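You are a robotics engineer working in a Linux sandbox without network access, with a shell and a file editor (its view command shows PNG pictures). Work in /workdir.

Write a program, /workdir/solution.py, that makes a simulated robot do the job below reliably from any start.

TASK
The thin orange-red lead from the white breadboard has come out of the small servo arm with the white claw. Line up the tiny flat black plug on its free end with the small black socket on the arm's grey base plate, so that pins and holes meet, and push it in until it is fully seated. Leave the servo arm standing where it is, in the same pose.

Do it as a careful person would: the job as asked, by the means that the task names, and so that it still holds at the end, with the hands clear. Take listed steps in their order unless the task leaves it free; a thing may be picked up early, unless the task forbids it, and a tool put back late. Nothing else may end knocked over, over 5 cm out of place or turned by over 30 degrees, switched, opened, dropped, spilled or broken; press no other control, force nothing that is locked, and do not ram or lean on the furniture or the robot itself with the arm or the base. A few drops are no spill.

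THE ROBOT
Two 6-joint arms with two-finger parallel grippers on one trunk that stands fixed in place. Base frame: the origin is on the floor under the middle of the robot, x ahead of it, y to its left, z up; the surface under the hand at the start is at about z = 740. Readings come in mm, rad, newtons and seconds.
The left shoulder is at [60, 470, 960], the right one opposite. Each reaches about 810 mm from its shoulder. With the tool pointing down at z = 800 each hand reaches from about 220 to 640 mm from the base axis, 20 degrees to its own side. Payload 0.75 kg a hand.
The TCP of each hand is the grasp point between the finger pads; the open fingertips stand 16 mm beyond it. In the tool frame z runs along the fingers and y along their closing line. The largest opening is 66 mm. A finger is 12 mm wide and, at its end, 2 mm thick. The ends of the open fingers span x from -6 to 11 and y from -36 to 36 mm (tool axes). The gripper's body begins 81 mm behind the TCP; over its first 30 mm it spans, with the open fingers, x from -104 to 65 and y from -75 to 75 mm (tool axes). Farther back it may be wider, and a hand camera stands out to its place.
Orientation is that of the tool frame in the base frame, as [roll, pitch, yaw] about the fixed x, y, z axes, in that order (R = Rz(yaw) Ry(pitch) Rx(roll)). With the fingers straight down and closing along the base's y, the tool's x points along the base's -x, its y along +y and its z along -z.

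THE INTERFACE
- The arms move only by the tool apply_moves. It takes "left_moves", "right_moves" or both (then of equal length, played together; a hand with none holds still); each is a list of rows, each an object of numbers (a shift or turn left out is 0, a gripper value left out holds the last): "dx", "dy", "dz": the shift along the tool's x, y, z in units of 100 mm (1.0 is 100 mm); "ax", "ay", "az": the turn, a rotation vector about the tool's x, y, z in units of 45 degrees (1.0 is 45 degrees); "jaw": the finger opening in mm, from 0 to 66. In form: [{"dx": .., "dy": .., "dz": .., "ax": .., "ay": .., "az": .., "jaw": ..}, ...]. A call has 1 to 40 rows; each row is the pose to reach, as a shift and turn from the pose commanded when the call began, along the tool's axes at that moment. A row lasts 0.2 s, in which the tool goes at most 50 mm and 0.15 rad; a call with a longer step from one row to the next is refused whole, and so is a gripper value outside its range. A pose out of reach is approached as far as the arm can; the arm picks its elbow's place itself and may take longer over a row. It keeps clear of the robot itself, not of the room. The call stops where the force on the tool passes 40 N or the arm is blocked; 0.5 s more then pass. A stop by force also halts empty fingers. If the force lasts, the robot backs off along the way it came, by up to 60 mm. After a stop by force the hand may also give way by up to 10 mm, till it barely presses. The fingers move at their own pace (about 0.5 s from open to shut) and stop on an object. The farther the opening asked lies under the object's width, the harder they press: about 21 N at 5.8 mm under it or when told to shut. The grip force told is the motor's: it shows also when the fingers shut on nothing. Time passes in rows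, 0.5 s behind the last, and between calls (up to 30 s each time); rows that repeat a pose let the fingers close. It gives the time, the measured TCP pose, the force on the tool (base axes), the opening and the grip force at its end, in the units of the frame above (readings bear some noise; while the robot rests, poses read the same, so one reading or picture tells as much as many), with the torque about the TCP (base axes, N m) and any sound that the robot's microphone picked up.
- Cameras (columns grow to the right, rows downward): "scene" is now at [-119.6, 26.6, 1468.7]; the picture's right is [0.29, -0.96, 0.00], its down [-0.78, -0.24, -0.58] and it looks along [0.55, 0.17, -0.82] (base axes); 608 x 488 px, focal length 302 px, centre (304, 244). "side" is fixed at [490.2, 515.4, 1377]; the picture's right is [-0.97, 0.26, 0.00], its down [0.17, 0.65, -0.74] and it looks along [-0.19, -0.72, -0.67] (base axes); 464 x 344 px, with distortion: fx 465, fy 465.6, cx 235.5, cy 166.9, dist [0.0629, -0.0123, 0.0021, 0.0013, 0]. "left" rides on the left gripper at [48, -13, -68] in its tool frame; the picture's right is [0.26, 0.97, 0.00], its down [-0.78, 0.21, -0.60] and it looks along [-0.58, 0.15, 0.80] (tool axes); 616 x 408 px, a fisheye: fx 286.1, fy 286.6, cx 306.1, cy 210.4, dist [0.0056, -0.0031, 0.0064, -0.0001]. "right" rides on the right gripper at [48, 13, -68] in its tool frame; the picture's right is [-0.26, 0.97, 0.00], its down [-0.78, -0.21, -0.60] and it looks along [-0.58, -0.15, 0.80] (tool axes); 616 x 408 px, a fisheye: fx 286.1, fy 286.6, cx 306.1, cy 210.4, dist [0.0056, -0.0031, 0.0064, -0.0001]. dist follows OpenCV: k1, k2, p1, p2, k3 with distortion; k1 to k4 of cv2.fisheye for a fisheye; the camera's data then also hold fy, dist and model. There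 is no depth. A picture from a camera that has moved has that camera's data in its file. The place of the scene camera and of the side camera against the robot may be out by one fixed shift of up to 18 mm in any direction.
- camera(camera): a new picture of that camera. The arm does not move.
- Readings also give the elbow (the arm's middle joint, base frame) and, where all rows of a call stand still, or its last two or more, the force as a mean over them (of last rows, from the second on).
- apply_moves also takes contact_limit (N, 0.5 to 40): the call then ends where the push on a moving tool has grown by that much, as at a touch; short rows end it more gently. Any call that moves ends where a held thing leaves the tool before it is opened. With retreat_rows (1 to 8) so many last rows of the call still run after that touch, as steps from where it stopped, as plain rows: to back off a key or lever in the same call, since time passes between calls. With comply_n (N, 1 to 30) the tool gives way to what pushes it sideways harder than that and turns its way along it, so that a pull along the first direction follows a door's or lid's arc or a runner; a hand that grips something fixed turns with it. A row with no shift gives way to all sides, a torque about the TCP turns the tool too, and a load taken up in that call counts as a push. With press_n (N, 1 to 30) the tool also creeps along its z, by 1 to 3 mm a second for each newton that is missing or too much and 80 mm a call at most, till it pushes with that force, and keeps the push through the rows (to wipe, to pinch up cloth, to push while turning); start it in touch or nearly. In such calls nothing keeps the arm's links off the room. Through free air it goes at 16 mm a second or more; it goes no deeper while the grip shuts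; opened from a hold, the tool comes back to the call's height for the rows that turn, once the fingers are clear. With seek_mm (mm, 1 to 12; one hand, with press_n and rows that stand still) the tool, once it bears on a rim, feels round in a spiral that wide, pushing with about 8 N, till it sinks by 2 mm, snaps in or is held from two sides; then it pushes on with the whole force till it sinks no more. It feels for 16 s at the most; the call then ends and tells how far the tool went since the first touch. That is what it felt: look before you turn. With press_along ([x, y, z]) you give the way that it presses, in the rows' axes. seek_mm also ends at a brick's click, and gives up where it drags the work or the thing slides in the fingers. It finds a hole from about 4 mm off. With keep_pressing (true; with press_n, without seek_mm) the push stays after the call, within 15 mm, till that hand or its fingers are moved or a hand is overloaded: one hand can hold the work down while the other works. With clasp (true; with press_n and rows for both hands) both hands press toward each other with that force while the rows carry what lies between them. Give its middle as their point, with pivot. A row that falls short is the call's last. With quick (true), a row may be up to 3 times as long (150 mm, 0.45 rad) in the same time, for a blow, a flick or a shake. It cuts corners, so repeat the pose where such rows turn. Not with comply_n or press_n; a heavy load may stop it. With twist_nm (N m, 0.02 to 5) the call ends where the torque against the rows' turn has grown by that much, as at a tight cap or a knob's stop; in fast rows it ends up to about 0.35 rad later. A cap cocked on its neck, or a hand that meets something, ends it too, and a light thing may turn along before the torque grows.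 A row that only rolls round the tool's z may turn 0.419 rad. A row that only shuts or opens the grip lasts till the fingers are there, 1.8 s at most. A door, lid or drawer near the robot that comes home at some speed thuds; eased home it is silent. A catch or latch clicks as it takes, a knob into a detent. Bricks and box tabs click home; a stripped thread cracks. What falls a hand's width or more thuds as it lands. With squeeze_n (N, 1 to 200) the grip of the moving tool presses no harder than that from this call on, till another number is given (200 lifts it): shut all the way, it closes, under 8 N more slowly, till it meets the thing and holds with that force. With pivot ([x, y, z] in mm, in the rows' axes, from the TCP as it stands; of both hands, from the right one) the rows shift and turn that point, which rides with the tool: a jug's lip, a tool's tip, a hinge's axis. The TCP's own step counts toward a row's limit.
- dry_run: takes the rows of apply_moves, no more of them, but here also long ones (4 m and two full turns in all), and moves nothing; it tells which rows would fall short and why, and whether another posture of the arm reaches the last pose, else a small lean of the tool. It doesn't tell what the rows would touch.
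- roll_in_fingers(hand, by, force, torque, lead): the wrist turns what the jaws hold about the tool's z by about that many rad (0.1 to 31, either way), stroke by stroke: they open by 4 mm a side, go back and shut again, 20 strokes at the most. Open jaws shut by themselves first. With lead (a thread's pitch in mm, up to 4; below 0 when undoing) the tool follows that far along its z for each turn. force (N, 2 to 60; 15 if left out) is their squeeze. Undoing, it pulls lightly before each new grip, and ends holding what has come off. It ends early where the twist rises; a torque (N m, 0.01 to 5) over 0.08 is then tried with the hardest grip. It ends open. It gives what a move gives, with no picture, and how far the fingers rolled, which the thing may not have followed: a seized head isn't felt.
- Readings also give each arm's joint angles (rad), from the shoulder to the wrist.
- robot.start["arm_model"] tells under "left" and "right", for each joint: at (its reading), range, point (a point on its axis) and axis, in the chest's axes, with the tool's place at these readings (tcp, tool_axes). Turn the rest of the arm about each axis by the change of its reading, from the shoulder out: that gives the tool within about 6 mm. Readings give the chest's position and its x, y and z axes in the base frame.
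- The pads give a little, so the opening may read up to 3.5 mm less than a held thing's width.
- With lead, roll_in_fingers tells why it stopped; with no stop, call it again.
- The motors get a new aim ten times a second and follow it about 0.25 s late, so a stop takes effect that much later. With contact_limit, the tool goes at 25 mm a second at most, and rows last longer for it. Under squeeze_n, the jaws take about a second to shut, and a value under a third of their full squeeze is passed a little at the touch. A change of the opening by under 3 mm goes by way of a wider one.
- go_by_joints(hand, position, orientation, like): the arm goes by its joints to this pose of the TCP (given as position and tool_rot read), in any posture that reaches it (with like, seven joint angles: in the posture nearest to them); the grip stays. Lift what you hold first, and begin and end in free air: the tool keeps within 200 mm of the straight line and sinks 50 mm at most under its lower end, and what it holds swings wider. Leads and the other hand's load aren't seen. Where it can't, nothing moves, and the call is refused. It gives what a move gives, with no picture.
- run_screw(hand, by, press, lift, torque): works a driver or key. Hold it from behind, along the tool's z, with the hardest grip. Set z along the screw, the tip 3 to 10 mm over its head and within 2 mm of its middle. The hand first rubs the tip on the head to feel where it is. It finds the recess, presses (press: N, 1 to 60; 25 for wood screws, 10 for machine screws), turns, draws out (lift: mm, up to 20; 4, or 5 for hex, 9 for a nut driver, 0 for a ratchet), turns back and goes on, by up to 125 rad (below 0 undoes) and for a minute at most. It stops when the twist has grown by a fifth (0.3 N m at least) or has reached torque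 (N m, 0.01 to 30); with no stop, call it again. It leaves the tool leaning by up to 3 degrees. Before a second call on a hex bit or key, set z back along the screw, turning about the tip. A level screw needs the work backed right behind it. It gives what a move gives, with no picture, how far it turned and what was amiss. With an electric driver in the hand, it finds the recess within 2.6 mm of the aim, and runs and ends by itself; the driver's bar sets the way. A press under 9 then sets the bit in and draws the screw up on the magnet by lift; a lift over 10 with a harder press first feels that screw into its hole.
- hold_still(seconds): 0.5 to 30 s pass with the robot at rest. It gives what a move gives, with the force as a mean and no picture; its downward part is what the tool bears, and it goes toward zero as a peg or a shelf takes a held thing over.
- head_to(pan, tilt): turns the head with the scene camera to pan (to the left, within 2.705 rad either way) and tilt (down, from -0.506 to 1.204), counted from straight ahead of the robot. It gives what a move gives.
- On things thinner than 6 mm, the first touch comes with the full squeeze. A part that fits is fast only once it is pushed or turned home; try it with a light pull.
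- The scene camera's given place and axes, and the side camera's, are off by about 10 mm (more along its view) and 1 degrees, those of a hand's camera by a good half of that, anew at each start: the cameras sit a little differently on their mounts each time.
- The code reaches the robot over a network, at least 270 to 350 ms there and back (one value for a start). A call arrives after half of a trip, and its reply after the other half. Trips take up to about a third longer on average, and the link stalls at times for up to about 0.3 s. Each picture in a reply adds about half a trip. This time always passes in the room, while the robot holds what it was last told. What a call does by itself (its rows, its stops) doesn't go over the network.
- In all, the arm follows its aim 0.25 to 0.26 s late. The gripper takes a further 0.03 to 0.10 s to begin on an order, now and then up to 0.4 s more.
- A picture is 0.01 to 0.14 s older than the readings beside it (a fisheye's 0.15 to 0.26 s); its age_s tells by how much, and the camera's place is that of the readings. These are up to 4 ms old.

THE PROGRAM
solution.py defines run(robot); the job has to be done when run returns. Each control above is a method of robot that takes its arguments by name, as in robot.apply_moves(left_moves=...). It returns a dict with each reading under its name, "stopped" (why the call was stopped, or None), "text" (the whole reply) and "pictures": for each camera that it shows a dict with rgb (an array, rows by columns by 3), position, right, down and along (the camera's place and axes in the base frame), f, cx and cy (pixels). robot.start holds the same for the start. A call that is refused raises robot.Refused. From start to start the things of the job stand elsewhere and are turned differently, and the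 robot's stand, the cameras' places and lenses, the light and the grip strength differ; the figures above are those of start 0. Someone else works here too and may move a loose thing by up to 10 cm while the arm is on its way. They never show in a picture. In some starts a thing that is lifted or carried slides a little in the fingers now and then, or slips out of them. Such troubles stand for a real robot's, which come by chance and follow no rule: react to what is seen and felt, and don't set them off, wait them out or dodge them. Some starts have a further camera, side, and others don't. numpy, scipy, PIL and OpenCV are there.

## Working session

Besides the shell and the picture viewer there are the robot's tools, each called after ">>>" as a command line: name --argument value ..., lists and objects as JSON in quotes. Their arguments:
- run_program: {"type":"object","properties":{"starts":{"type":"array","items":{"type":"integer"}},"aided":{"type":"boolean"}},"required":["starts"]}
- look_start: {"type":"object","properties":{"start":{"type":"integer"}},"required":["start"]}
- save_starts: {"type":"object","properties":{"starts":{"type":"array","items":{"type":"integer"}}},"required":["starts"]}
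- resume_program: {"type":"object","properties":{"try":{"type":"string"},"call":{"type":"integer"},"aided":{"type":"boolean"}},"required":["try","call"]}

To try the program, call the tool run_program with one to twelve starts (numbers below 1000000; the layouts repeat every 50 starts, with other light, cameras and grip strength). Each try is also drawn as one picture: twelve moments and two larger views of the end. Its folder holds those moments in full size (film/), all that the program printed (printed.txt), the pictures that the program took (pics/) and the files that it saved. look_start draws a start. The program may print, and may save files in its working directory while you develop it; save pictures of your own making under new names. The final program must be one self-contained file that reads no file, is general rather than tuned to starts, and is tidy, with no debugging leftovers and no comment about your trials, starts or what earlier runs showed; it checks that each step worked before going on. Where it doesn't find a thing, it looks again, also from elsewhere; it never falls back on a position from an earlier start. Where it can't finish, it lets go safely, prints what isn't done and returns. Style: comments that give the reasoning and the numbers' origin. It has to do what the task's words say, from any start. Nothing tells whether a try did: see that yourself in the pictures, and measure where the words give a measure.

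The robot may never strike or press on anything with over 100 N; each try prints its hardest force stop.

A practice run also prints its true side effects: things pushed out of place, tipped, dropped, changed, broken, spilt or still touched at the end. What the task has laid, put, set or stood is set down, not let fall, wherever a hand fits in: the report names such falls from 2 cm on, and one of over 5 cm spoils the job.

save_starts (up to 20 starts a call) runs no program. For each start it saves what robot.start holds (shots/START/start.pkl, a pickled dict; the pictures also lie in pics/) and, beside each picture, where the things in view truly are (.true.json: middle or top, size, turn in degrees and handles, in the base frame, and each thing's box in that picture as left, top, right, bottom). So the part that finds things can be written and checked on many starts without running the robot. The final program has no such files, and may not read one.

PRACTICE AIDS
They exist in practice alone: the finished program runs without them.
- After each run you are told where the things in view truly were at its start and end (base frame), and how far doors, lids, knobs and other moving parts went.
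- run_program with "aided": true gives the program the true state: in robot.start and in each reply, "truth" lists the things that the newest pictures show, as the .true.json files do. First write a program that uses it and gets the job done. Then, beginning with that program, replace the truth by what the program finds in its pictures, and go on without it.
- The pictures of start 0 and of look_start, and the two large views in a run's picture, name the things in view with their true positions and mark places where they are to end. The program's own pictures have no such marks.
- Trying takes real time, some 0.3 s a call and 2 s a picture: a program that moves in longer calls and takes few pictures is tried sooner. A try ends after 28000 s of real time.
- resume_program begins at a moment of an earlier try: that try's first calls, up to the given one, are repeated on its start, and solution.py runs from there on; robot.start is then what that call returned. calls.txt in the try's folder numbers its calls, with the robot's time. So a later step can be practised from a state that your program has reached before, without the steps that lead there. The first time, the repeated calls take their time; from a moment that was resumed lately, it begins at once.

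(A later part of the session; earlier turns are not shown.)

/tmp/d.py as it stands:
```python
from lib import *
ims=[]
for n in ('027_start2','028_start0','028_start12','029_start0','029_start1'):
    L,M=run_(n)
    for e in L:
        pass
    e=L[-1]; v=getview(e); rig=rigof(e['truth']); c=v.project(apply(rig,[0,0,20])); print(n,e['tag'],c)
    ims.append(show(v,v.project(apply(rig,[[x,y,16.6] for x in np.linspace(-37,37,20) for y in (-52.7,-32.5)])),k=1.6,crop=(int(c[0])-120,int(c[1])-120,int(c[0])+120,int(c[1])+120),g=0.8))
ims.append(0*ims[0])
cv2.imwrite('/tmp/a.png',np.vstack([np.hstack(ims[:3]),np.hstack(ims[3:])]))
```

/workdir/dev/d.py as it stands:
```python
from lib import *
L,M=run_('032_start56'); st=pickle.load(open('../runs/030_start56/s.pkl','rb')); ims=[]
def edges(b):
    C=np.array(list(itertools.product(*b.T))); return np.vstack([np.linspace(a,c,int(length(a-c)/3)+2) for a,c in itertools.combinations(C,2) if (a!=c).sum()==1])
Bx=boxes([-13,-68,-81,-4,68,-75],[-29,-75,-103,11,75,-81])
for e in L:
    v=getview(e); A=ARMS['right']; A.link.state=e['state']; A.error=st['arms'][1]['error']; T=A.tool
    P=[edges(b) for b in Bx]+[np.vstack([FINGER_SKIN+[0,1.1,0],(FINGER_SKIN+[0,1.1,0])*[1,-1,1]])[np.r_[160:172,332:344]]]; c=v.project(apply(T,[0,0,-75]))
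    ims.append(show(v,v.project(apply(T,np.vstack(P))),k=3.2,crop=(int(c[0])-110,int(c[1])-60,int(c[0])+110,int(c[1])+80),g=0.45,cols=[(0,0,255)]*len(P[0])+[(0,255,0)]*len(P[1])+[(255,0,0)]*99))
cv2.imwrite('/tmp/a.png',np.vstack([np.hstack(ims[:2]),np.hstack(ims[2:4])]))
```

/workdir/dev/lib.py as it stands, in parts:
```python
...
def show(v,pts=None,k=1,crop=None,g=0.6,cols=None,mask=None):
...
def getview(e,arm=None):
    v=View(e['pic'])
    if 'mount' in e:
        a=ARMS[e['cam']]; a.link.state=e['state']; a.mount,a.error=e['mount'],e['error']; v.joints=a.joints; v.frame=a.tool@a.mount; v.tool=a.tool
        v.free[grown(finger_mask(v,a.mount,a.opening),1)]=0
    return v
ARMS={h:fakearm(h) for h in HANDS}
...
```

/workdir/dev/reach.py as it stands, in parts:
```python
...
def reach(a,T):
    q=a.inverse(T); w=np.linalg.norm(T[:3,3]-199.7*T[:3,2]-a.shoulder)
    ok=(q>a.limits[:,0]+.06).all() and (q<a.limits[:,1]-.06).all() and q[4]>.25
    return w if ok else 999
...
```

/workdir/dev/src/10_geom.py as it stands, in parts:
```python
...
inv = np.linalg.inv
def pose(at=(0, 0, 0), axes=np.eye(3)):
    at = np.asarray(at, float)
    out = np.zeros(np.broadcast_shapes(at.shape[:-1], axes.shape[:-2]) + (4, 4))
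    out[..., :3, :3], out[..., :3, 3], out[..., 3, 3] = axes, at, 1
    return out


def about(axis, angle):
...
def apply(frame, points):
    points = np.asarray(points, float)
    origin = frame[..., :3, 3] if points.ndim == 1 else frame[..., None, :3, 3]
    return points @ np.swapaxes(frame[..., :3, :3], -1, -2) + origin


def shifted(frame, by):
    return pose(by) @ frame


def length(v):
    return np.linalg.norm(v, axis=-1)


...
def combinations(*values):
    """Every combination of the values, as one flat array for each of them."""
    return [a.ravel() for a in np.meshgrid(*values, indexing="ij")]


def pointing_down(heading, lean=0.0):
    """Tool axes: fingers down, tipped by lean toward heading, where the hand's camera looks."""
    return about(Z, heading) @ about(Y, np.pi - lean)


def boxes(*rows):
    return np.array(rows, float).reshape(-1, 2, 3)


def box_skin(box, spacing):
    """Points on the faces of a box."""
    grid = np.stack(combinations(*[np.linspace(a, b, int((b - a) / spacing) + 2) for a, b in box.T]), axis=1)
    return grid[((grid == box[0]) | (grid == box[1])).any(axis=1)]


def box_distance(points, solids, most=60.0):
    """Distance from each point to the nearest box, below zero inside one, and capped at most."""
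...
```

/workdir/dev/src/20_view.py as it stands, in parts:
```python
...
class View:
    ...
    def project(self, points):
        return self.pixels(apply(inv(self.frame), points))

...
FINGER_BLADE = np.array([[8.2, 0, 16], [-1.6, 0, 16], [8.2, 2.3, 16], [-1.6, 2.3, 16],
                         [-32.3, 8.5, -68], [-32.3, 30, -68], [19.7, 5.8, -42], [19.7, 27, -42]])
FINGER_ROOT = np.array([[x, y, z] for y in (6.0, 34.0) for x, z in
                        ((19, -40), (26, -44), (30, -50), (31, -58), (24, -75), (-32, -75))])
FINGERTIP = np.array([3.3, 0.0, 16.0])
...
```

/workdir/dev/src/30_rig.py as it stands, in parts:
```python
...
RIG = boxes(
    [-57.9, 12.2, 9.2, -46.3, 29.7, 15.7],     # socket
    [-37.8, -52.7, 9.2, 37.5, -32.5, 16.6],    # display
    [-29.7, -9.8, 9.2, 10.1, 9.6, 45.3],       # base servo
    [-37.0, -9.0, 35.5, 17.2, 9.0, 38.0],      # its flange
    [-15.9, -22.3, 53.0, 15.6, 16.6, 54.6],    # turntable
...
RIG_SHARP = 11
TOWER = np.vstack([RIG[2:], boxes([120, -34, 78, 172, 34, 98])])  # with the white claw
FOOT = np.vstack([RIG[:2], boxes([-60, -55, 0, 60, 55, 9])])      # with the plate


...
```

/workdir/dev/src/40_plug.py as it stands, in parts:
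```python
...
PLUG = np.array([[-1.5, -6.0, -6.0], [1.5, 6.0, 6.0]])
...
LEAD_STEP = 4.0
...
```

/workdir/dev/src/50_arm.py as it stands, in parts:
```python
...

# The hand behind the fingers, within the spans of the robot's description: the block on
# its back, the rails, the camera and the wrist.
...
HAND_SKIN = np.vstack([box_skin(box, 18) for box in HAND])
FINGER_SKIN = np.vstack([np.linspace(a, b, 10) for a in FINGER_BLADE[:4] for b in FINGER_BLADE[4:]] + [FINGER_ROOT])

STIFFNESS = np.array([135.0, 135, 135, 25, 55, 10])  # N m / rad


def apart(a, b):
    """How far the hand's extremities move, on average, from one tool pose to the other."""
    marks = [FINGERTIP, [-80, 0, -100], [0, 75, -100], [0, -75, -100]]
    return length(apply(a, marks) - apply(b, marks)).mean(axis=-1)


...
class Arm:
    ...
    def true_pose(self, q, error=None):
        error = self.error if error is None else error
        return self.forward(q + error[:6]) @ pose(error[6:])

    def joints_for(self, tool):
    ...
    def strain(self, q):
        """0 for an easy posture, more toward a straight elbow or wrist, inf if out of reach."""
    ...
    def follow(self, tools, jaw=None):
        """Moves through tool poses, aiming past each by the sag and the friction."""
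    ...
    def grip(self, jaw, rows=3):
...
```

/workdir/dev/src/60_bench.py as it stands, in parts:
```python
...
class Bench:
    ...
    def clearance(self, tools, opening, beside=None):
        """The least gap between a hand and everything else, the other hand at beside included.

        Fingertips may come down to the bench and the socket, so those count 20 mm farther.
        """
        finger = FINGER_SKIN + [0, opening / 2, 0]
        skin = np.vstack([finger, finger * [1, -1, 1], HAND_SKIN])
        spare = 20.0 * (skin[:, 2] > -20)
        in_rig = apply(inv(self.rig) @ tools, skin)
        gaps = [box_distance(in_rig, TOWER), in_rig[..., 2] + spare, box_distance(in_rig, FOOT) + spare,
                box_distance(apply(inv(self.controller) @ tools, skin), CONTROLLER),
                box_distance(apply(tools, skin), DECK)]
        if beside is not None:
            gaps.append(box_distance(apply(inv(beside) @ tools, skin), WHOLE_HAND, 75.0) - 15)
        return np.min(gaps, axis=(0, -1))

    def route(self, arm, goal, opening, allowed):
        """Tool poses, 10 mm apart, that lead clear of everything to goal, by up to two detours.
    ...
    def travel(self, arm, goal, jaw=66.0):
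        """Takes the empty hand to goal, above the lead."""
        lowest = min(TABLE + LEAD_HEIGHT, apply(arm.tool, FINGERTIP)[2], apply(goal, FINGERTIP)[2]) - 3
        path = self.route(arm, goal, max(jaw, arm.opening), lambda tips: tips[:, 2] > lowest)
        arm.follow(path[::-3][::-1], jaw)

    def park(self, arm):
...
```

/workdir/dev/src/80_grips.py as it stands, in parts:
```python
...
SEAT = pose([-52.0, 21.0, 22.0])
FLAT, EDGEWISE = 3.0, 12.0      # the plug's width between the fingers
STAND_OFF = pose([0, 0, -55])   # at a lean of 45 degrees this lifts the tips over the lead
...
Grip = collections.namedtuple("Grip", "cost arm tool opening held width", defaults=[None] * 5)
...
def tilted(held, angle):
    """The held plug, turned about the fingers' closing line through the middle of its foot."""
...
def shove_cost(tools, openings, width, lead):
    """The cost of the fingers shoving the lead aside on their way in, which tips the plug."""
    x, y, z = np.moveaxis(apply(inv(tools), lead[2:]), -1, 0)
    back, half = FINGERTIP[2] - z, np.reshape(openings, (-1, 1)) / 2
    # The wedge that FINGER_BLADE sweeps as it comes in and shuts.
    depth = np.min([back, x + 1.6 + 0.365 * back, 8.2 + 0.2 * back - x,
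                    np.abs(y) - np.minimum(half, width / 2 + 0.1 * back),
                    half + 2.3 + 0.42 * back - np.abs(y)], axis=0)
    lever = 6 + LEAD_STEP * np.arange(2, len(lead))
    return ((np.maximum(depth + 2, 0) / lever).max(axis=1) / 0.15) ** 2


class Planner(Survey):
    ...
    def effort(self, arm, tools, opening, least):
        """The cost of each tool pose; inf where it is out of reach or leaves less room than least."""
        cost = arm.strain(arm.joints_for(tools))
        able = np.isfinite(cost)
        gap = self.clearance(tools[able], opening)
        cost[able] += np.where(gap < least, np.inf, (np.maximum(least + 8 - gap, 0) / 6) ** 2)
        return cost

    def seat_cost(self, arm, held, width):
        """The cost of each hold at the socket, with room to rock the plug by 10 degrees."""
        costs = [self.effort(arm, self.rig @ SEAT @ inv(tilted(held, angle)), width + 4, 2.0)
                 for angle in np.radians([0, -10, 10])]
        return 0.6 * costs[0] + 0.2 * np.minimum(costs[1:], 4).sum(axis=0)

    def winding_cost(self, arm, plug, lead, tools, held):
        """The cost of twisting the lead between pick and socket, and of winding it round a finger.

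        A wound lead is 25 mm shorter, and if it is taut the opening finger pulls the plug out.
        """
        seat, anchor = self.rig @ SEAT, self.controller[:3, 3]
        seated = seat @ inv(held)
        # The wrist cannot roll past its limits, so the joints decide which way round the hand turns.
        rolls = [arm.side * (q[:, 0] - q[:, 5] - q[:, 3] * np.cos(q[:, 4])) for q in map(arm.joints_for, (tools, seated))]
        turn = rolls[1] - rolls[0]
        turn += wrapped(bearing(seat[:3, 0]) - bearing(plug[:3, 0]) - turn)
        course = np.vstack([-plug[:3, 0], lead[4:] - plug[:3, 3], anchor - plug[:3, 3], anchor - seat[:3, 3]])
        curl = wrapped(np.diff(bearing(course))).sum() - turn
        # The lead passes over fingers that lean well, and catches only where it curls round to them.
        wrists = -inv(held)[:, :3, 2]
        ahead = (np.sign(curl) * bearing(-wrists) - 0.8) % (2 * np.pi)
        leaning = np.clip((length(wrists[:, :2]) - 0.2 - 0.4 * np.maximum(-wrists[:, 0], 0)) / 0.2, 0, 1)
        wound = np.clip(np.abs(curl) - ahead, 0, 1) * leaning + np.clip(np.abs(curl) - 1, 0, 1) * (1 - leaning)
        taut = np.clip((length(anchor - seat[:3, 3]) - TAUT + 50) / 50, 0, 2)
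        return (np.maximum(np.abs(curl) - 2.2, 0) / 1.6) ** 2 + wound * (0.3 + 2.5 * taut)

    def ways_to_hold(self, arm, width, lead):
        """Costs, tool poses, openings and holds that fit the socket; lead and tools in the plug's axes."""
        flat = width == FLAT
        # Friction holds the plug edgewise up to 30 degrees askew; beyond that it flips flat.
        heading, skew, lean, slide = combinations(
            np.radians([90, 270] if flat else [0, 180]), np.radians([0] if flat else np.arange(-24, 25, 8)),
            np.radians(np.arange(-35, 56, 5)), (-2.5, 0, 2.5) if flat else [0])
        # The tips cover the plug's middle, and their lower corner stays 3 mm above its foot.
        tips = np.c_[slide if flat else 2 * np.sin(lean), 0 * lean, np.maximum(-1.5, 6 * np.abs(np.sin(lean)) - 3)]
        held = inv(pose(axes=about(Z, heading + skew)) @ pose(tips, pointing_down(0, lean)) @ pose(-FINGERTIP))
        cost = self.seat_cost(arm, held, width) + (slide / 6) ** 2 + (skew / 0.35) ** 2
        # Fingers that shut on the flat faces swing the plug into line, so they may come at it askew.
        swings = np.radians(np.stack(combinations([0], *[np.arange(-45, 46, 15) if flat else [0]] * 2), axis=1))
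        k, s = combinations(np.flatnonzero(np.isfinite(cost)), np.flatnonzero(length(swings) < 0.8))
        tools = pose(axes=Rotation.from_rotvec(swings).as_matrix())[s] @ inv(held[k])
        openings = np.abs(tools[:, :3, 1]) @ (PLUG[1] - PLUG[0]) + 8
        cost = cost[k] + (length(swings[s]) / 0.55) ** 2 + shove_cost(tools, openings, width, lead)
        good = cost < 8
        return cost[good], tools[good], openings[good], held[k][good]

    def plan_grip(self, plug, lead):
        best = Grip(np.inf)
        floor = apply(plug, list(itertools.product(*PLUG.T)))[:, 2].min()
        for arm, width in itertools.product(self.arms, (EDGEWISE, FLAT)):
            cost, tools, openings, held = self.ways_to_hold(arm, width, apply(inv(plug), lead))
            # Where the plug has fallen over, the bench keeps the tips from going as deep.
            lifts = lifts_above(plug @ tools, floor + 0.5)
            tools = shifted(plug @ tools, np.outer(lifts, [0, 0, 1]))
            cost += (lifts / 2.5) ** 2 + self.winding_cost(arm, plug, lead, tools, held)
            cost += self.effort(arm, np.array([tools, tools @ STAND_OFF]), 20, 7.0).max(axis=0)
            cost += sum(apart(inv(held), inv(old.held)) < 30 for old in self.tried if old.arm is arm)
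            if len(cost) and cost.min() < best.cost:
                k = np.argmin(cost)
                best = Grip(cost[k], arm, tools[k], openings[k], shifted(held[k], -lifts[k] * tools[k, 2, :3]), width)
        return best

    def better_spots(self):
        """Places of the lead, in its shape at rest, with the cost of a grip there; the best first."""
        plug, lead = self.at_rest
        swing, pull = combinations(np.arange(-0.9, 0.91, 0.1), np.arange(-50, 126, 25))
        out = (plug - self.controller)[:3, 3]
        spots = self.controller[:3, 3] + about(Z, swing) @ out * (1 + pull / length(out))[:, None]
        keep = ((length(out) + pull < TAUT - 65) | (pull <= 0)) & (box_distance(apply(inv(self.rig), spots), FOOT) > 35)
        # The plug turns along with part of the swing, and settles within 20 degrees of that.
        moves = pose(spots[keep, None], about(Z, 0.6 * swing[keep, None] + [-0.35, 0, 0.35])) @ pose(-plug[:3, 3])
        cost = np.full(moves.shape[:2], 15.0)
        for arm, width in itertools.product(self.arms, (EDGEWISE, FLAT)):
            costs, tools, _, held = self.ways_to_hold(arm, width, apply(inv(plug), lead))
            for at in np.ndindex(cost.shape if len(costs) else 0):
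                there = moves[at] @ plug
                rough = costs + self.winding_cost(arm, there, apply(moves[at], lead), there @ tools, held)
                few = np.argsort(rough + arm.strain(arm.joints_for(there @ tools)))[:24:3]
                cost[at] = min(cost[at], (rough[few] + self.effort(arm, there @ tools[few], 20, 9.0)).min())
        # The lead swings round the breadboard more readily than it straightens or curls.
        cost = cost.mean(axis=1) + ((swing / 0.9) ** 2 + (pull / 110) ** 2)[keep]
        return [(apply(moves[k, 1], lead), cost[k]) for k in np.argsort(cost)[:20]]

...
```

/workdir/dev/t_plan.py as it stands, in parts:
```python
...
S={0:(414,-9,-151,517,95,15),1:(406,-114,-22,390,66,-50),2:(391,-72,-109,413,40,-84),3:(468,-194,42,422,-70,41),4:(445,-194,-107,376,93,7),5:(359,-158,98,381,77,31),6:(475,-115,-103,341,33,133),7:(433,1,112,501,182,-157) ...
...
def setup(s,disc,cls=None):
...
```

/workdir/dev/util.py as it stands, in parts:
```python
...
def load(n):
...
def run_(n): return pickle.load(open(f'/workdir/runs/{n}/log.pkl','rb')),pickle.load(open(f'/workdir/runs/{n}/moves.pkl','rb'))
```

View /tmp/a.png

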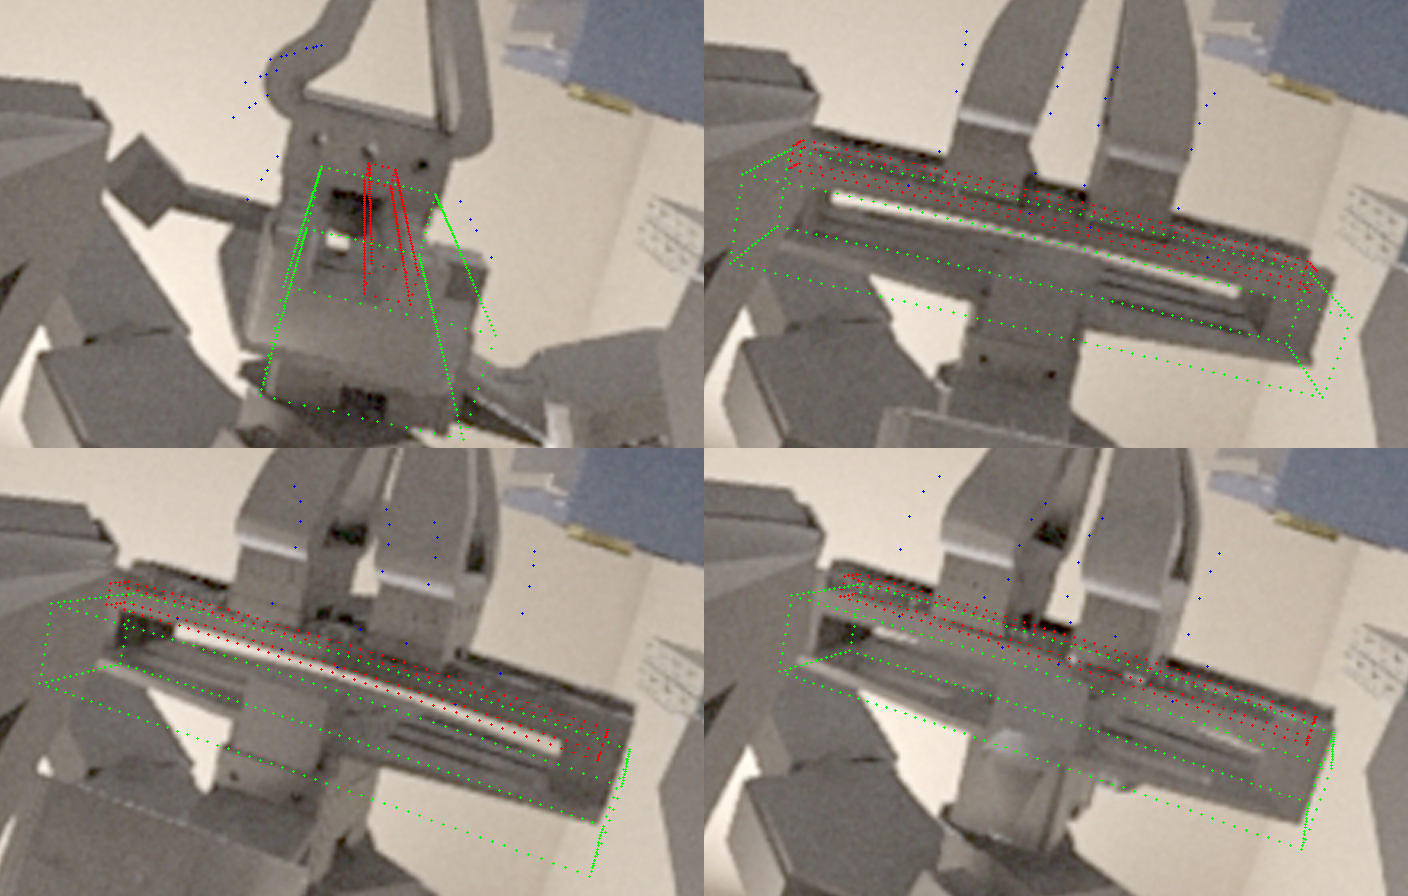

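```bash
cd /workdir/dev; sed -i 's/^Bx=.*/Bx=boxes([-4.5,-70,-77,4.5,70,-71.5],[-17,-75,-98,17,75,-77])/' d.py; sed -i 's/int(length(a-c)\/3)/int(length(a-c)\/5)/' d.py; python d.py
```

```text
(no output)
```

View /tmp/a.png

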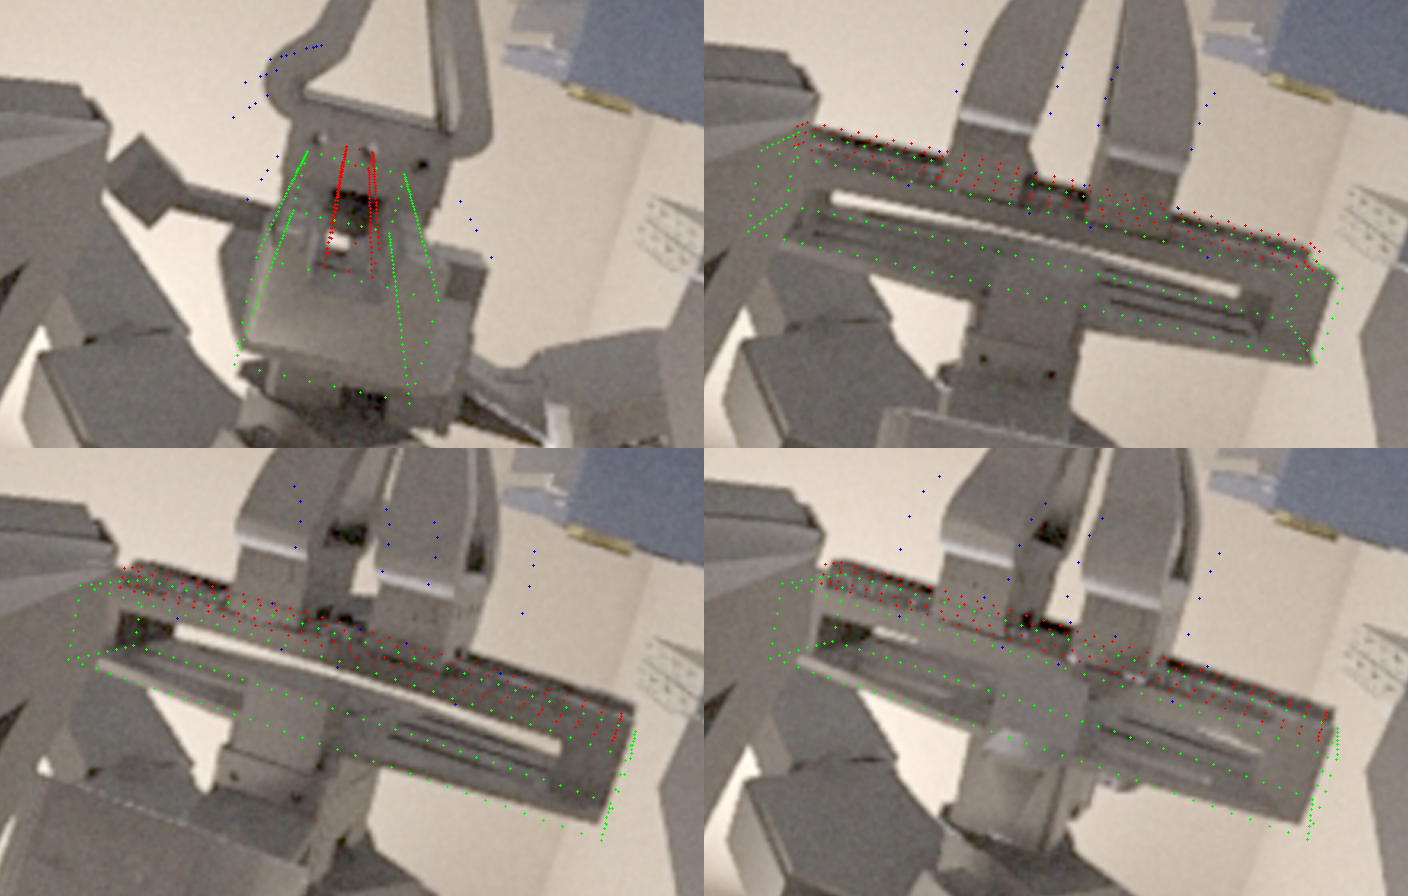

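```bash
cd /workdir/dev; python - <<'E'
p='src/50_arm.py'; s=open(p).read()
a=s.index("# The hand behind the fingers"); b=s.index("FINGER_SKIN =")
s=s[:a]+'''# The hand behind the fingers, as the other hand's camera shows it: the block on its back,
# the rail, the camera and the wrist.
HAND = boxes([-104, -27, -135, -20, 27, -85], [-20, -75, -111, 20, 75, -73],
             [20, -24, -90, 62, 24, -59], [-35, -38, -230, 45, 38, -111])
WHOLE_HAND = np.vstack([HAND, boxes([-32, -38, -81, 32, 38, -30], [-18, -22, -30, 18, 22, 16])])
HAND_SKIN = np.vstack([box_skin(box, spacing) for box, spacing in zip(HAND, (18, 13, 15, 20))])
'''+s[b:]
open(p,'w').write(s)
p='src/30_rig.py'; s=open(p).read()
s=s.replace('''TOWER = np.vstack([RIG[2:], boxes([120, -34, 78, 172, 34, 98])])  # with the white claw
FOOT = np.vstack([RIG[:2], boxes([-60, -55, 0, 60, 55, 9])])      # with the plate
''','''# What the hands keep off: the tower with the boom's cables and the white claw, and the plate.
TOWER = np.vstack([RIG[2:], boxes([10, -39, 74, 72, 25, 104], [120, -34, 78, 172, 34, 98])])
FOOT = np.vstack([RIG[:2], boxes([-60, -55, 0, 60, 55, 9])])
''')
open(p,'w').write(s)
p='src/60_bench.py'; s=open(p).read()
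s=s.replace('''        """Takes the empty hand to goal, above the lead."""''','''        """Takes the empty hand to goal, above the lead; the fingers open only once it is there."""''')
s=s.replace('''        path = self.route(arm, goal, max(jaw, arm.opening), lambda tips: tips[:, 2] > lowest)
        arm.follow(path[::-3][::-1], jaw)
''','''        path = self.route(arm, goal, arm.opening, lambda tips: tips[:, 2] > lowest)
        wider = jaw > arm.opening + 1
        arm.follow(path[::-3][::-1], None if wider else jaw)
        if wider:
            arm.grip(jaw)
''')
open(p,'w').write(s)
E
cat > d.py <<'E'
from lib import *
print(len(HAND_SKIN))
for n,a,b in(('030_start53',86,93),('030_start56',118,123),('030_start59',64,71),('029_start0',82,90)):
    L,M=run_(n); e=[e for e in L if e['tag']=='sight_socket'][0]; A=ARMS[e['cam']]; A.error=e['error']
    rig=pickle.load(open(f'../runs/{n}/s.pkl','rb'))['bench']['rig']
    print(n,[(m['n'],float(box_distance(apply(inv(rig)@A.true_pose(m['q']),HAND_SKIN),TOWER).min().round(1)),m['truth']['claw boom']['now'] if 'truth' in m else '') for m in M if a<=m['n']<=b])
L,M=run_('030_start51'); ims=[]
for e in sorted(L+M,key=lambda e:e['n']):
    if 60<e['n']<76: p=e['truth']['servo lead rig plug']; print(e['n'],e['tag'],p['centre'],p['yaw'],p['tilt'],end='; ')
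for e in L:
    if 57<e['n']<72 and e['cam']!='scene':
        v=getview(e); c=v.project(np.array([507,-12,756.])); ims.append(show(v,k=1.3,crop=(int(c[0])-140,int(c[1])-110,int(c[0])+140,int(c[1])+110),g=0.7))
cv2.imwrite('/tmp/a.png',np.vstack([np.hstack(ims[:3]),np.hstack(ims[3:6])]))
E
python d.py
```

```text
508
030_start53 [(86, 0.7, -0.0), (87, -0.0, -0.0), (88, -1.6, -0.2), (89, -1.8, -0.7), (90, -2.5, -2.3), (91, -3.0, -3.5), (92, -3.1, -3.3), (93, -3.2, -2.8)]
030_start56 [(118, 0.1, -0.0), (119, 0.2, -0.0), (120, -3.6, -3.2), (121, -5.3, -7.5), (122, -5.3, -7.5), (123, -5.2, -7.5)]
030_start59 [(64, 5.8, -0.0), (65, 3.6, -0.0), (66, 5.5, -0.0), (67, 3.4, -0.0), (68, 2.1, -0.0), (69, 1.8, -0.1), (70, 1.8, -0.1), (71, 2.3, -0.1)]
029_start0 [(82, -1.7, ''), (83, -2.4, ''), (84, -3.7, ''), (85, -4.4, ''), (86, -4.6, ''), (87, -4.9, ''), (88, -4.9, ''), (89, -4.9, ''), (90, -7.1, '')]
61 follow [505.0, -12.0, 746.0] -10.0 0; 62 view_of [505.0, -12.0, 746.0] -10.0 0; 63 follow [505.0, -12.0, 746.0] -10.0 0; 64 follow [505.0, -12.0, 746.0] -10.0 0; 65 creep [505.0, -12.0, 746.0] -10.0 0; 66 rig_has_moved [505.0, -12.0, 746.0] -10.0 0; 67 pick [505.0, -12.0, 746.0] -10.0 0; 68 creep [505.0, -12.0, 746.0] -9.0 0; 69 pick [505.0, -12.0, 746.0] -9.0 0; 70 creep [526.0, -6.0, 746.0] 8.0 14; 71 pick [527.0, -6.0, 746.0] 9.0 14; 72 follow [526.0, -5.0, 746.0] 10.0 4; 73 rig_has_moved [526.0, -5.0, 746.0] 10.0 4; 74 follow [526.0, -5.0, 746.0] 10.0 4; 75 follow [526.0, -5.0, 746.0] 10.0 4; 
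```

View /tmp/a.png

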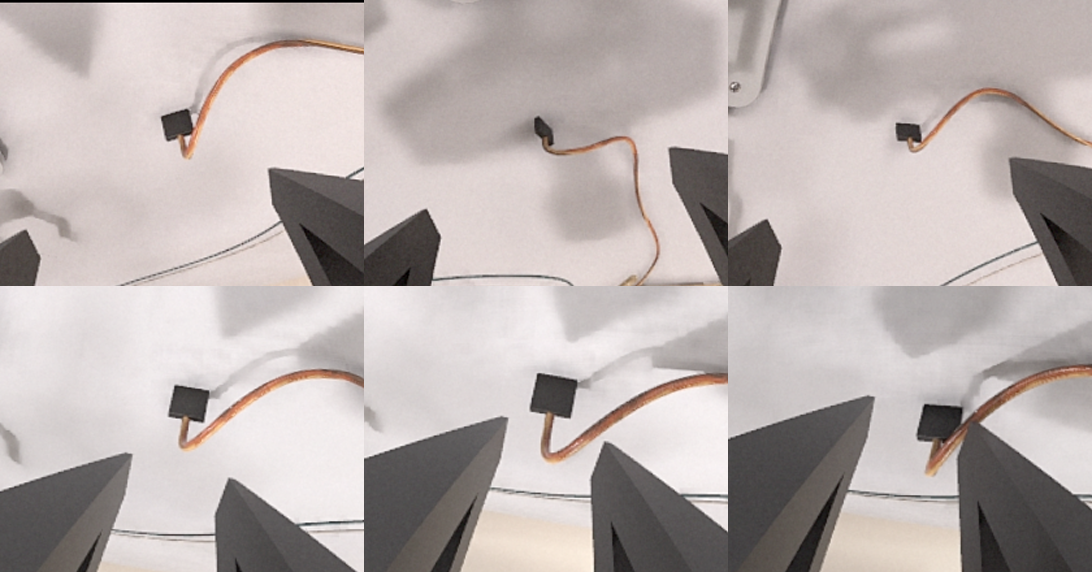

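```bash
cd /workdir/dev; python - <<'E'
p='src/80_grips.py'; s=open(p).read()
s=s.replace('''    lever = 6 + LEAD_STEP * np.arange(2, len(lead))
    return ((np.maximum(depth + 2, 0) / lever).max(axis=1) / 0.15) ** 2
''','''    # The lead slides off the wedge's sides, but its blunt end carries the lead along.
    off_end = np.maximum(np.abs(x - FINGERTIP[0]) - 5, np.abs(np.abs(y) - half - 1) - 1)
    shove = np.maximum(np.maximum(depth + 2, back * np.clip(1 - off_end / 3, 0, 1)), 0)
    lever = 6 + LEAD_STEP * np.arange(2, len(lead))
    return ((shove / lever).max(axis=1) / 0.15) ** 2
''')
s=s.replace("(skew / 0.35) ** 2","(skew / 0.3) ** 2")
open(p,'w').write(s)
E
time python t_plan.py
```

```text
0 d363 none | drag 15.0 left [0. 0.] -> none 0s
1 d480 3.7 left w12 lean 25 open 20 | drag 1.0 left [108. -84.] -> 1.2 left w12 lean 35 open 20 2s
2 d367 0.3 left w12 lean 45 open 20 0s
3 d530 6.1 right w12 lean 10 open 20 1s
4 d447 none | drag 1.7 left [  26. -114.] -> 1.4 right w12 lean 10 open 20 1s
5 d583 none | drag 4.6 left [135. -84.] -> 4.2 right w12 lean 30 open 20 2s
6 d361 none | drag 8.3 left [-10. 113.] -> none 1s
7 d471 none | drag 6.9 left [ 22. -79.] -> none 2s
8 d402 1.8 left w12 lean -15 open 20 0s
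9 d412 4.5 right w3 lean 3 open 17 1s
10 d420 0.9 left w12 lean 25 open 20 0s
11 d456 2.4 left w3 lean 36 open 17 0s
12 d533 none | drag 2.5 left [-130.   52.] -> 2.5 right w3 lean 25 open 19 2s
13 d340 5.6 right w3 lean -5 open 17 | drag 2.3 right [-38.  80.] -> 2.8 left w12 lean -15 open 20 1s
14 d441 0.1 left w12 lean 45 open 20 0s
15 d420 none | drag 15.0 left [-0.  0.] -> none 1s
16 d487 8.0 left w3 lean 19 open 14 | drag 2.7 left [-79. -12.] -> 2.4 right w3 lean 33 open 19 3s
17 d381 4.3 right w3 lean -2 open 17 1s
19 d443 3.0 right w3 lean 26 open 17 | drag 1.3 left [-35. -36.] -> 0.9 right w3 lean 38 open 14 2s
real	0m21.671s
user	0m21.255s
sys	0m0.517s
```

```bash
cd /workdir/dev; python - <<'E'
p='src/80_grips.py'; s=open(p).read()
s=s.replace('''FLAT, EDGEWISE = 3.0, 12.0      #''','''# It still goes in 3 degrees off upright and 6 degrees turned, which helps an arm at full reach.
LEEWAY = np.radians([(x, y, z) for x, y in ((0, 0), (-3, 0), (3, 0), (0, -3), (0, 3)) for z in (0, -6, 6)])
FLAT, EDGEWISE = 3.0, 12.0      #''')
s=s.replace("return ((shove / lever).max(axis=1) / 0.15) ** 2","return 5 * np.tanh(((shove / lever).max(axis=1) / 0.15) ** 2 / 5)  # at worst it takes another look")
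a=s.index("    def seat_cost("); b=s.index("    def winding_cost")
s=s[:a]+'''    def seating(self, arm, held, width):
        """For each hold, its cost at the socket and how the plug is best set there."""
        seats = SEAT @ pose([0, 0, -6], Rotation.from_rotvec(LEEWAY).as_matrix()) @ pose([0, 0, 6])
        costs = self.effort(arm, self.rig @ seats @ inv(held)[:, None], width + 4, 0.5) + length(LEEWAY / [0.04, 0.04, 0.15]) ** 2
        seats = seats[costs.argmin(axis=1)]
        # It is good to have room to rock the plug.
        rocked = [self.effort(arm, self.rig @ seats @ inv(tilted(held, angle)), width, 0.5) for angle in (-0.12, 0.12)]
        return 0.6 * costs.min(axis=1) + 0.2 * np.minimum(rocked, 4).sum(axis=0), seats

'''+s[b:]
a=s.index("        # Friction holds the plug edgewise"); b=s.index("    def plan_grip")
s=s[:a]+'''        # Friction holds the plug edgewise up to 30 degrees askew; beyond that it flips flat.
        heading, skew, lean, slide, rise = combinations(
            np.radians([90, 270] if flat else [0, 180]), np.radians([0] if flat else np.arange(-21, 22, 7)),
            np.radians(np.arange(-36, 57, 4)), (-2.5, 0, 2.5) if flat else [0], (0, 2) if flat else [0])
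        # The tips cover the plug's middle, and their lower corner stays 3 mm above its foot.
        tips = np.c_[slide if flat else 2 * np.sin(lean), 0 * lean, np.maximum(-1.5, 6 * np.abs(np.sin(lean)) - 3) + rise]
        held = inv(pose(axes=about(Z, heading + skew)) @ pose(tips, pointing_down(0, lean)) @ pose(-FINGERTIP))
        cost = self.seating(arm, held, width)[0] + (slide / 6) ** 2 + (rise / 3) ** 2 + (skew / 0.27) ** 2
        # Fingers that shut on the flat faces swing the plug into line, so they may come at it askew.
        swings = np.radians(np.stack(combinations([0], *[np.arange(-45, 46, 15) if flat else [0]] * 2), axis=1))
        k, s, room = combinations(np.flatnonzero(cost < 8), np.flatnonzero(length(swings) < 0.8), (8, 16) if flat else (8, 16, 28))
        tools = pose(axes=Rotation.from_rotvec(swings).as_matrix())[s] @ inv(held)[k]
        openings = np.abs(tools[:, :3, 1]) @ (PLUG[1] - PLUG[0]) + room
        cost = cost[k] + (length(swings[s]) / 0.55) ** 2 + (room / 50) ** 2 + shove_cost(tools, openings, width, lead)
        good = cost < min(cost.min(initial=9) + 5, 10)
        return cost[good], tools[good], openings[good], held[k][good]

'''+s[b:]
s=s.replace('''            cost += self.effort(arm, np.array([tools, tools @ STAND_OFF]), 20, 7.0).max(axis=0)
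            cost += sum(apart(inv(held), inv(old.held)) < 30 for old in self.tried if old.arm is arm)
            if len(cost) and cost.min() < best.cost:
                k = np.argmin(cost)
                best = Grip(cost[k], arm, tools[k], openings[k], shifted(held[k], -lifts[k] * tools[k, 2, :3]), width)
        return best
''','''            cost += sum(apart(inv(held), inv(old.held)) < 30 for old in self.tried if old.arm is arm)
            cost, k = self.cheapest_pick(arm, cost, tools, openings, best.cost)
            if cost < best.cost:
                best = Grip(cost, arm, tools[k], openings[k], shifted(held[k], -lifts[k] * tools[k, 2, :3]), width)
        return best

    def cheapest_pick(self, arm, costs, tools, openings, bound):
        """The least cost under bound, with the effort of getting there added, and its index."""
        best = (bound, None)
        at_least = costs + arm.strain(arm.joints_for(tools))
        for k in np.argsort(at_least)[:400]:
            if at_least[k] >= best[0]:
                break
            cost = costs[k] + self.effort(arm, np.array([tools[k], tools[k] @ STAND_OFF]), openings[k], 7.0).max()
            if cost < best[0]:
                best = (cost, k)
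        return best
''')
s=s.replace('''            costs, tools, _, held = self.ways_to_hold(arm, width, apply(inv(plug), lead))
            for at in np.ndindex(cost.shape if len(costs) else 0):
                there = moves[at] @ plug
                rough = costs + self.winding_cost(arm, there, apply(moves[at], lead), there @ tools, held)
                few = np.argsort(rough + arm.strain(arm.joints_for(there @ tools)))[:24:3]
                cost[at] = min(cost[at], (rough[few] + self.effort(arm, there @ tools[few], 20, 9.0)).min())
''','''            ways = self.ways_to_hold(arm, width, apply(inv(plug), lead))
            costs, tools, openings, held = (part[np.argsort(ways[0])[:600]] for part in ways)
            for at in np.ndindex(cost.shape if len(costs) else 0):
                there = moves[at] @ plug
                wound = costs + self.winding_cost(arm, there, apply(moves[at], lead), there @ tools, held)
                cost[at] = self.cheapest_pick(arm, wound, there @ tools, openings, cost[at])[0]
''')
open(p,'w').write(s)
p='src/30_rig.py'; s=open(p).read(); s=s.replace("[10, -39, 74, 72, 25, 104]","[10, -39, 74, 72, 25, 103]"); open(p,'w').write(s)
E
time python t_plan.py
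```

```text
0 d363 8.1 left w3 lean 15 open 19 | drag 3.9 left [-115.  108.] -> 3.4 left w3 lean 32 open 11 7s
1 d480 3.7 left w12 lean 24 open 20 | drag 1.0 left [108. -84.] -> 1.2 left w12 lean 40 open 28 11s
2 d367 0.3 left w12 lean 44 open 20 2s
3 d530 5.7 right w12 lean 12 open 20 10s
4 d447 2.5 right w3 lean 48 open 11 | drag 0.9 left [  26. -114.] -> 0.5 right w12 lean 8 open 20 9s
5 d583 none | drag 3.7 left [169. -91.] -> 3.7 right w12 lean 36 open 40 26s
6 d361 3.1 left w3 lean 48 open 11 7s
7 d471 none | drag 14.2 left [ 22. -79.] -> none 8s
8 d402 1.3 left w12 lean -24 open 20 1s
9 d412 3.0 right w3 lean 48 open 14 5s
10 d420 0.9 left w12 lean 24 open 20 3s
11 d456 1.7 left w3 lean 33 open 17 2s
12 d533 none | drag 2.7 left [-153.   41.] -> 1.5 right w3 lean 35 open 19 24s
13 d340 3.8 right w3 lean -12 open 14 | drag 2.3 right [-39. 126.] -> 2.0 left w12 lean -16 open 20 13s
14 d441 0.1 left w12 lean 36 open 20 2s
15 d420 4.4 left w3 lean 40 open 14 | drag 2.5 left [ 56. -61.] -> 2.8 left w3 lean 48 open 14 23s
16 d487 3.7 left w3 lean -23 open 14 | drag 1.6 left [-54.  65.] -> 1.5 left w3 lean -24 open 11 17s
17 d381 3.8 right w3 lean -8 open 19 19s
19 d443 2.7 right w3 lean 27 open 17 | drag 1.2 left [-35. -36.] -> 0.9 right w3 lean 48 open 14 24s
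real	3m34.258s
user	3m22.331s
sys	0m10.058s
```

```bash
cd /workdir/dev; python - <<'E'
p='src/80_grips.py'; s=open(p).read()
a=s.index("    def cheapest_pick("); b=s.index("    def better_spots")
s=s[:a]+'''    def cheapest_pick(self, arm, costs, tools, openings, bound, count):
        """The least cost, with the effort of getting there added, and its index.

        Of those that may stay under bound it tries count, mostly from among the cheapest.
        """
        at_least = costs + arm.strain(arm.joints_for(tools))
        if not (at_least < bound).any():
            return np.inf, None
        k = np.argsort(at_least)[np.unique(np.geomspace(1, (at_least < bound).sum(), count).astype(int)) - 1]
        costs = costs[k] + self.effort(arm, np.array([tools[k], tools[k] @ STAND_OFF]), openings[k], 7.0).max(axis=0)
        return costs.min(), k[costs.argmin()]

'''+s[b:]
s=s.replace("tools, openings, best.cost)","tools, openings, best.cost, 600)")
s=s.replace("cost[at] = self.cheapest_pick(arm, wound, there @ tools, openings, cost[at])[0]","cost[at] = min(cost[at], self.cheapest_pick(arm, wound, there @ tools, openings, cost[at], 10)[0])")
s=s.replace('''            ways = self.ways_to_hold(arm, width, apply(inv(plug), lead))
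            costs, tools, openings, held = (part[np.argsort(ways[0])[:600]] for part in ways)
''','''            costs, tools, openings, held = self.ways_to_hold(arm, width, apply(inv(plug), lead))
''')
s=s.replace("gap = self.clearance(tools[able], opening)","gap = self.clearance(tools[able], np.broadcast_to(opening, able.shape)[able])")
s=s.replace("good = cost < min(cost.min(initial=9) + 5, 10)","good = cost < 9")
open(p,'w').write(s)
p='src/60_bench.py'; s=open(p).read()
s=s.replace('''        finger = FINGER_SKIN + [0, opening / 2, 0]
        skin = np.vstack([finger, finger * [1, -1, 1], HAND_SKIN])
        spare = 20.0 * (skin[:, 2] > -20)
''','''        skin = SKIN + np.multiply.outer(opening, SKIN_PER_OPENING)
        spare = 20.0 * (SKIN[:, 2] > -20)
''')
open(p,'w').write(s)
p='src/50_arm.py'; s=open(p).read()
s=s.replace('''for b in FINGER_BLADE[4:]] + [FINGER_ROOT])
''','''for b in FINGER_BLADE[4:]] + [FINGER_ROOT])
SKIN = np.vstack([FINGER_SKIN, FINGER_SKIN * [1, -1, 1], HAND_SKIN])
SKIN_PER_OPENING = np.outer(np.repeat([0.5, -0.5, 0], [len(FINGER_SKIN)] * 2 + [len(HAND_SKIN)]), [0, 1, 0])
''')
open(p,'w').write(s)
E
cat > d.py <<'E'
from t_plan import *
import cProfile,pstats
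for i in (7,3):
    B,plug,lead=setup(S[i],DISCS[i]); B.at_rest=(plug,lead); print(DISCS[i],(B.rig@SEAT)[:3,3])
    pr=cProfile.Profile(); pr.enable(); sp=B.better_spots(); pr.disable()
    print([(l[0,:2].round(),round(c,1)) for l,c in sp[:8]])
    for arm in B.arms:
        for w in (12.,3.):
            c,t,o,h=B.ways_to_hold(arm,w,apply(inv(plug),lead)); 
            if len(c): k=c.argmin(); print(arm.hand,w,len(c),c[k].round(1),inv(h[k])[:3,2],inv(h[k])[:3,0],'wind',B.winding_cost(arm,plug,lead,plug@t,h)[k].round(1))
pstats.Stats(pr).sort_stats('cumtime').print_stats(8)
E
python d.py | cut -c1-400
```

```text
[648. 363.] [433.01 -55.08 762.  ]
[(array([548.,  19.]), np.float64(4.2)), (array([583.,  11.]), np.float64(8.2)), (array([501., 182.]), np.float64(15.0)), (array([484., 198.]), np.float64(15.0)), (array([520., 168.]), np.float64(15.0)), (array([468., 215.]), np.float64(15.0)), (array([540., 156.]), np.float64(15.0)), (array([517., 201.]), np.float64(15.1))]
right 12.0 531 0.0 [ 0.41  0.   -0.91] [-0.91  0.   -0.41] wind 2.6
right 3.0 9856 0.4 [-0.   -0.53 -0.85] [-0.   -0.85  0.53] wind 4.6
[648. 263.] [ 415.3  -213.19  762.  ]
[(array([310.,  44.]), np.float64(3.5)), (array([331.,  58.]), np.float64(3.6)), (array([290.,  79.]), np.float64(3.7)), (array([353.,  27.]), np.float64(3.8)), (array([373.,  43.]), np.float64(3.8)), (array([312.,  91.]), np.float64(4.0)), (array([334.,  12.]), np.float64(4.2)), (array([320., 134.]), np.float64(4.3))]
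right 12.0 375 0.3 [ 0.21  0.   -0.98] [-0.98  0.   -0.21] wind 5.4
right 3.0 13013 0.3 [-0.   -0.79 -0.62] [ 0.    0.62 -0.79] wind 5.4
         235747 function calls in 7.353 seconds

   Ordered by: cumulative time
   List reduced from 175 to 8 due to restriction <8>

   ncalls  tottime  percall  cumtime  percall filename:lineno(function)
        1    0.347    0.347    7.353    7.353 /workdir/dev/src/80_grips.py:147(better_spots)
      324    0.257    0.001    3.067    0.009 /workdir/dev/src/80_grips.py:79(winding_cost)
      264    0.013    0.000    3.025    0.011 /workdir/dev/src/80_grips.py:62(effort)
      264    0.067    0.000    2.944    0.011 /workdir/dev/src/60_bench.py:26(clearance)
     1057    1.528    0.001    2.345    0.002 /workdir/dev/src/10_geom.py:93(box_distance)
        4    0.004    0.001    2.203    0.551 /workdir/dev/src/80_grips.py:100(ways_to_hold)
        4    0.002    0.000    2.157    0.539 /workdir/dev/src/80_grips.py:70(seating)
     1236    0.259    0.000    2.131    0.002 /workdir/dev/src/50_arm.py:87(joints_for)
```

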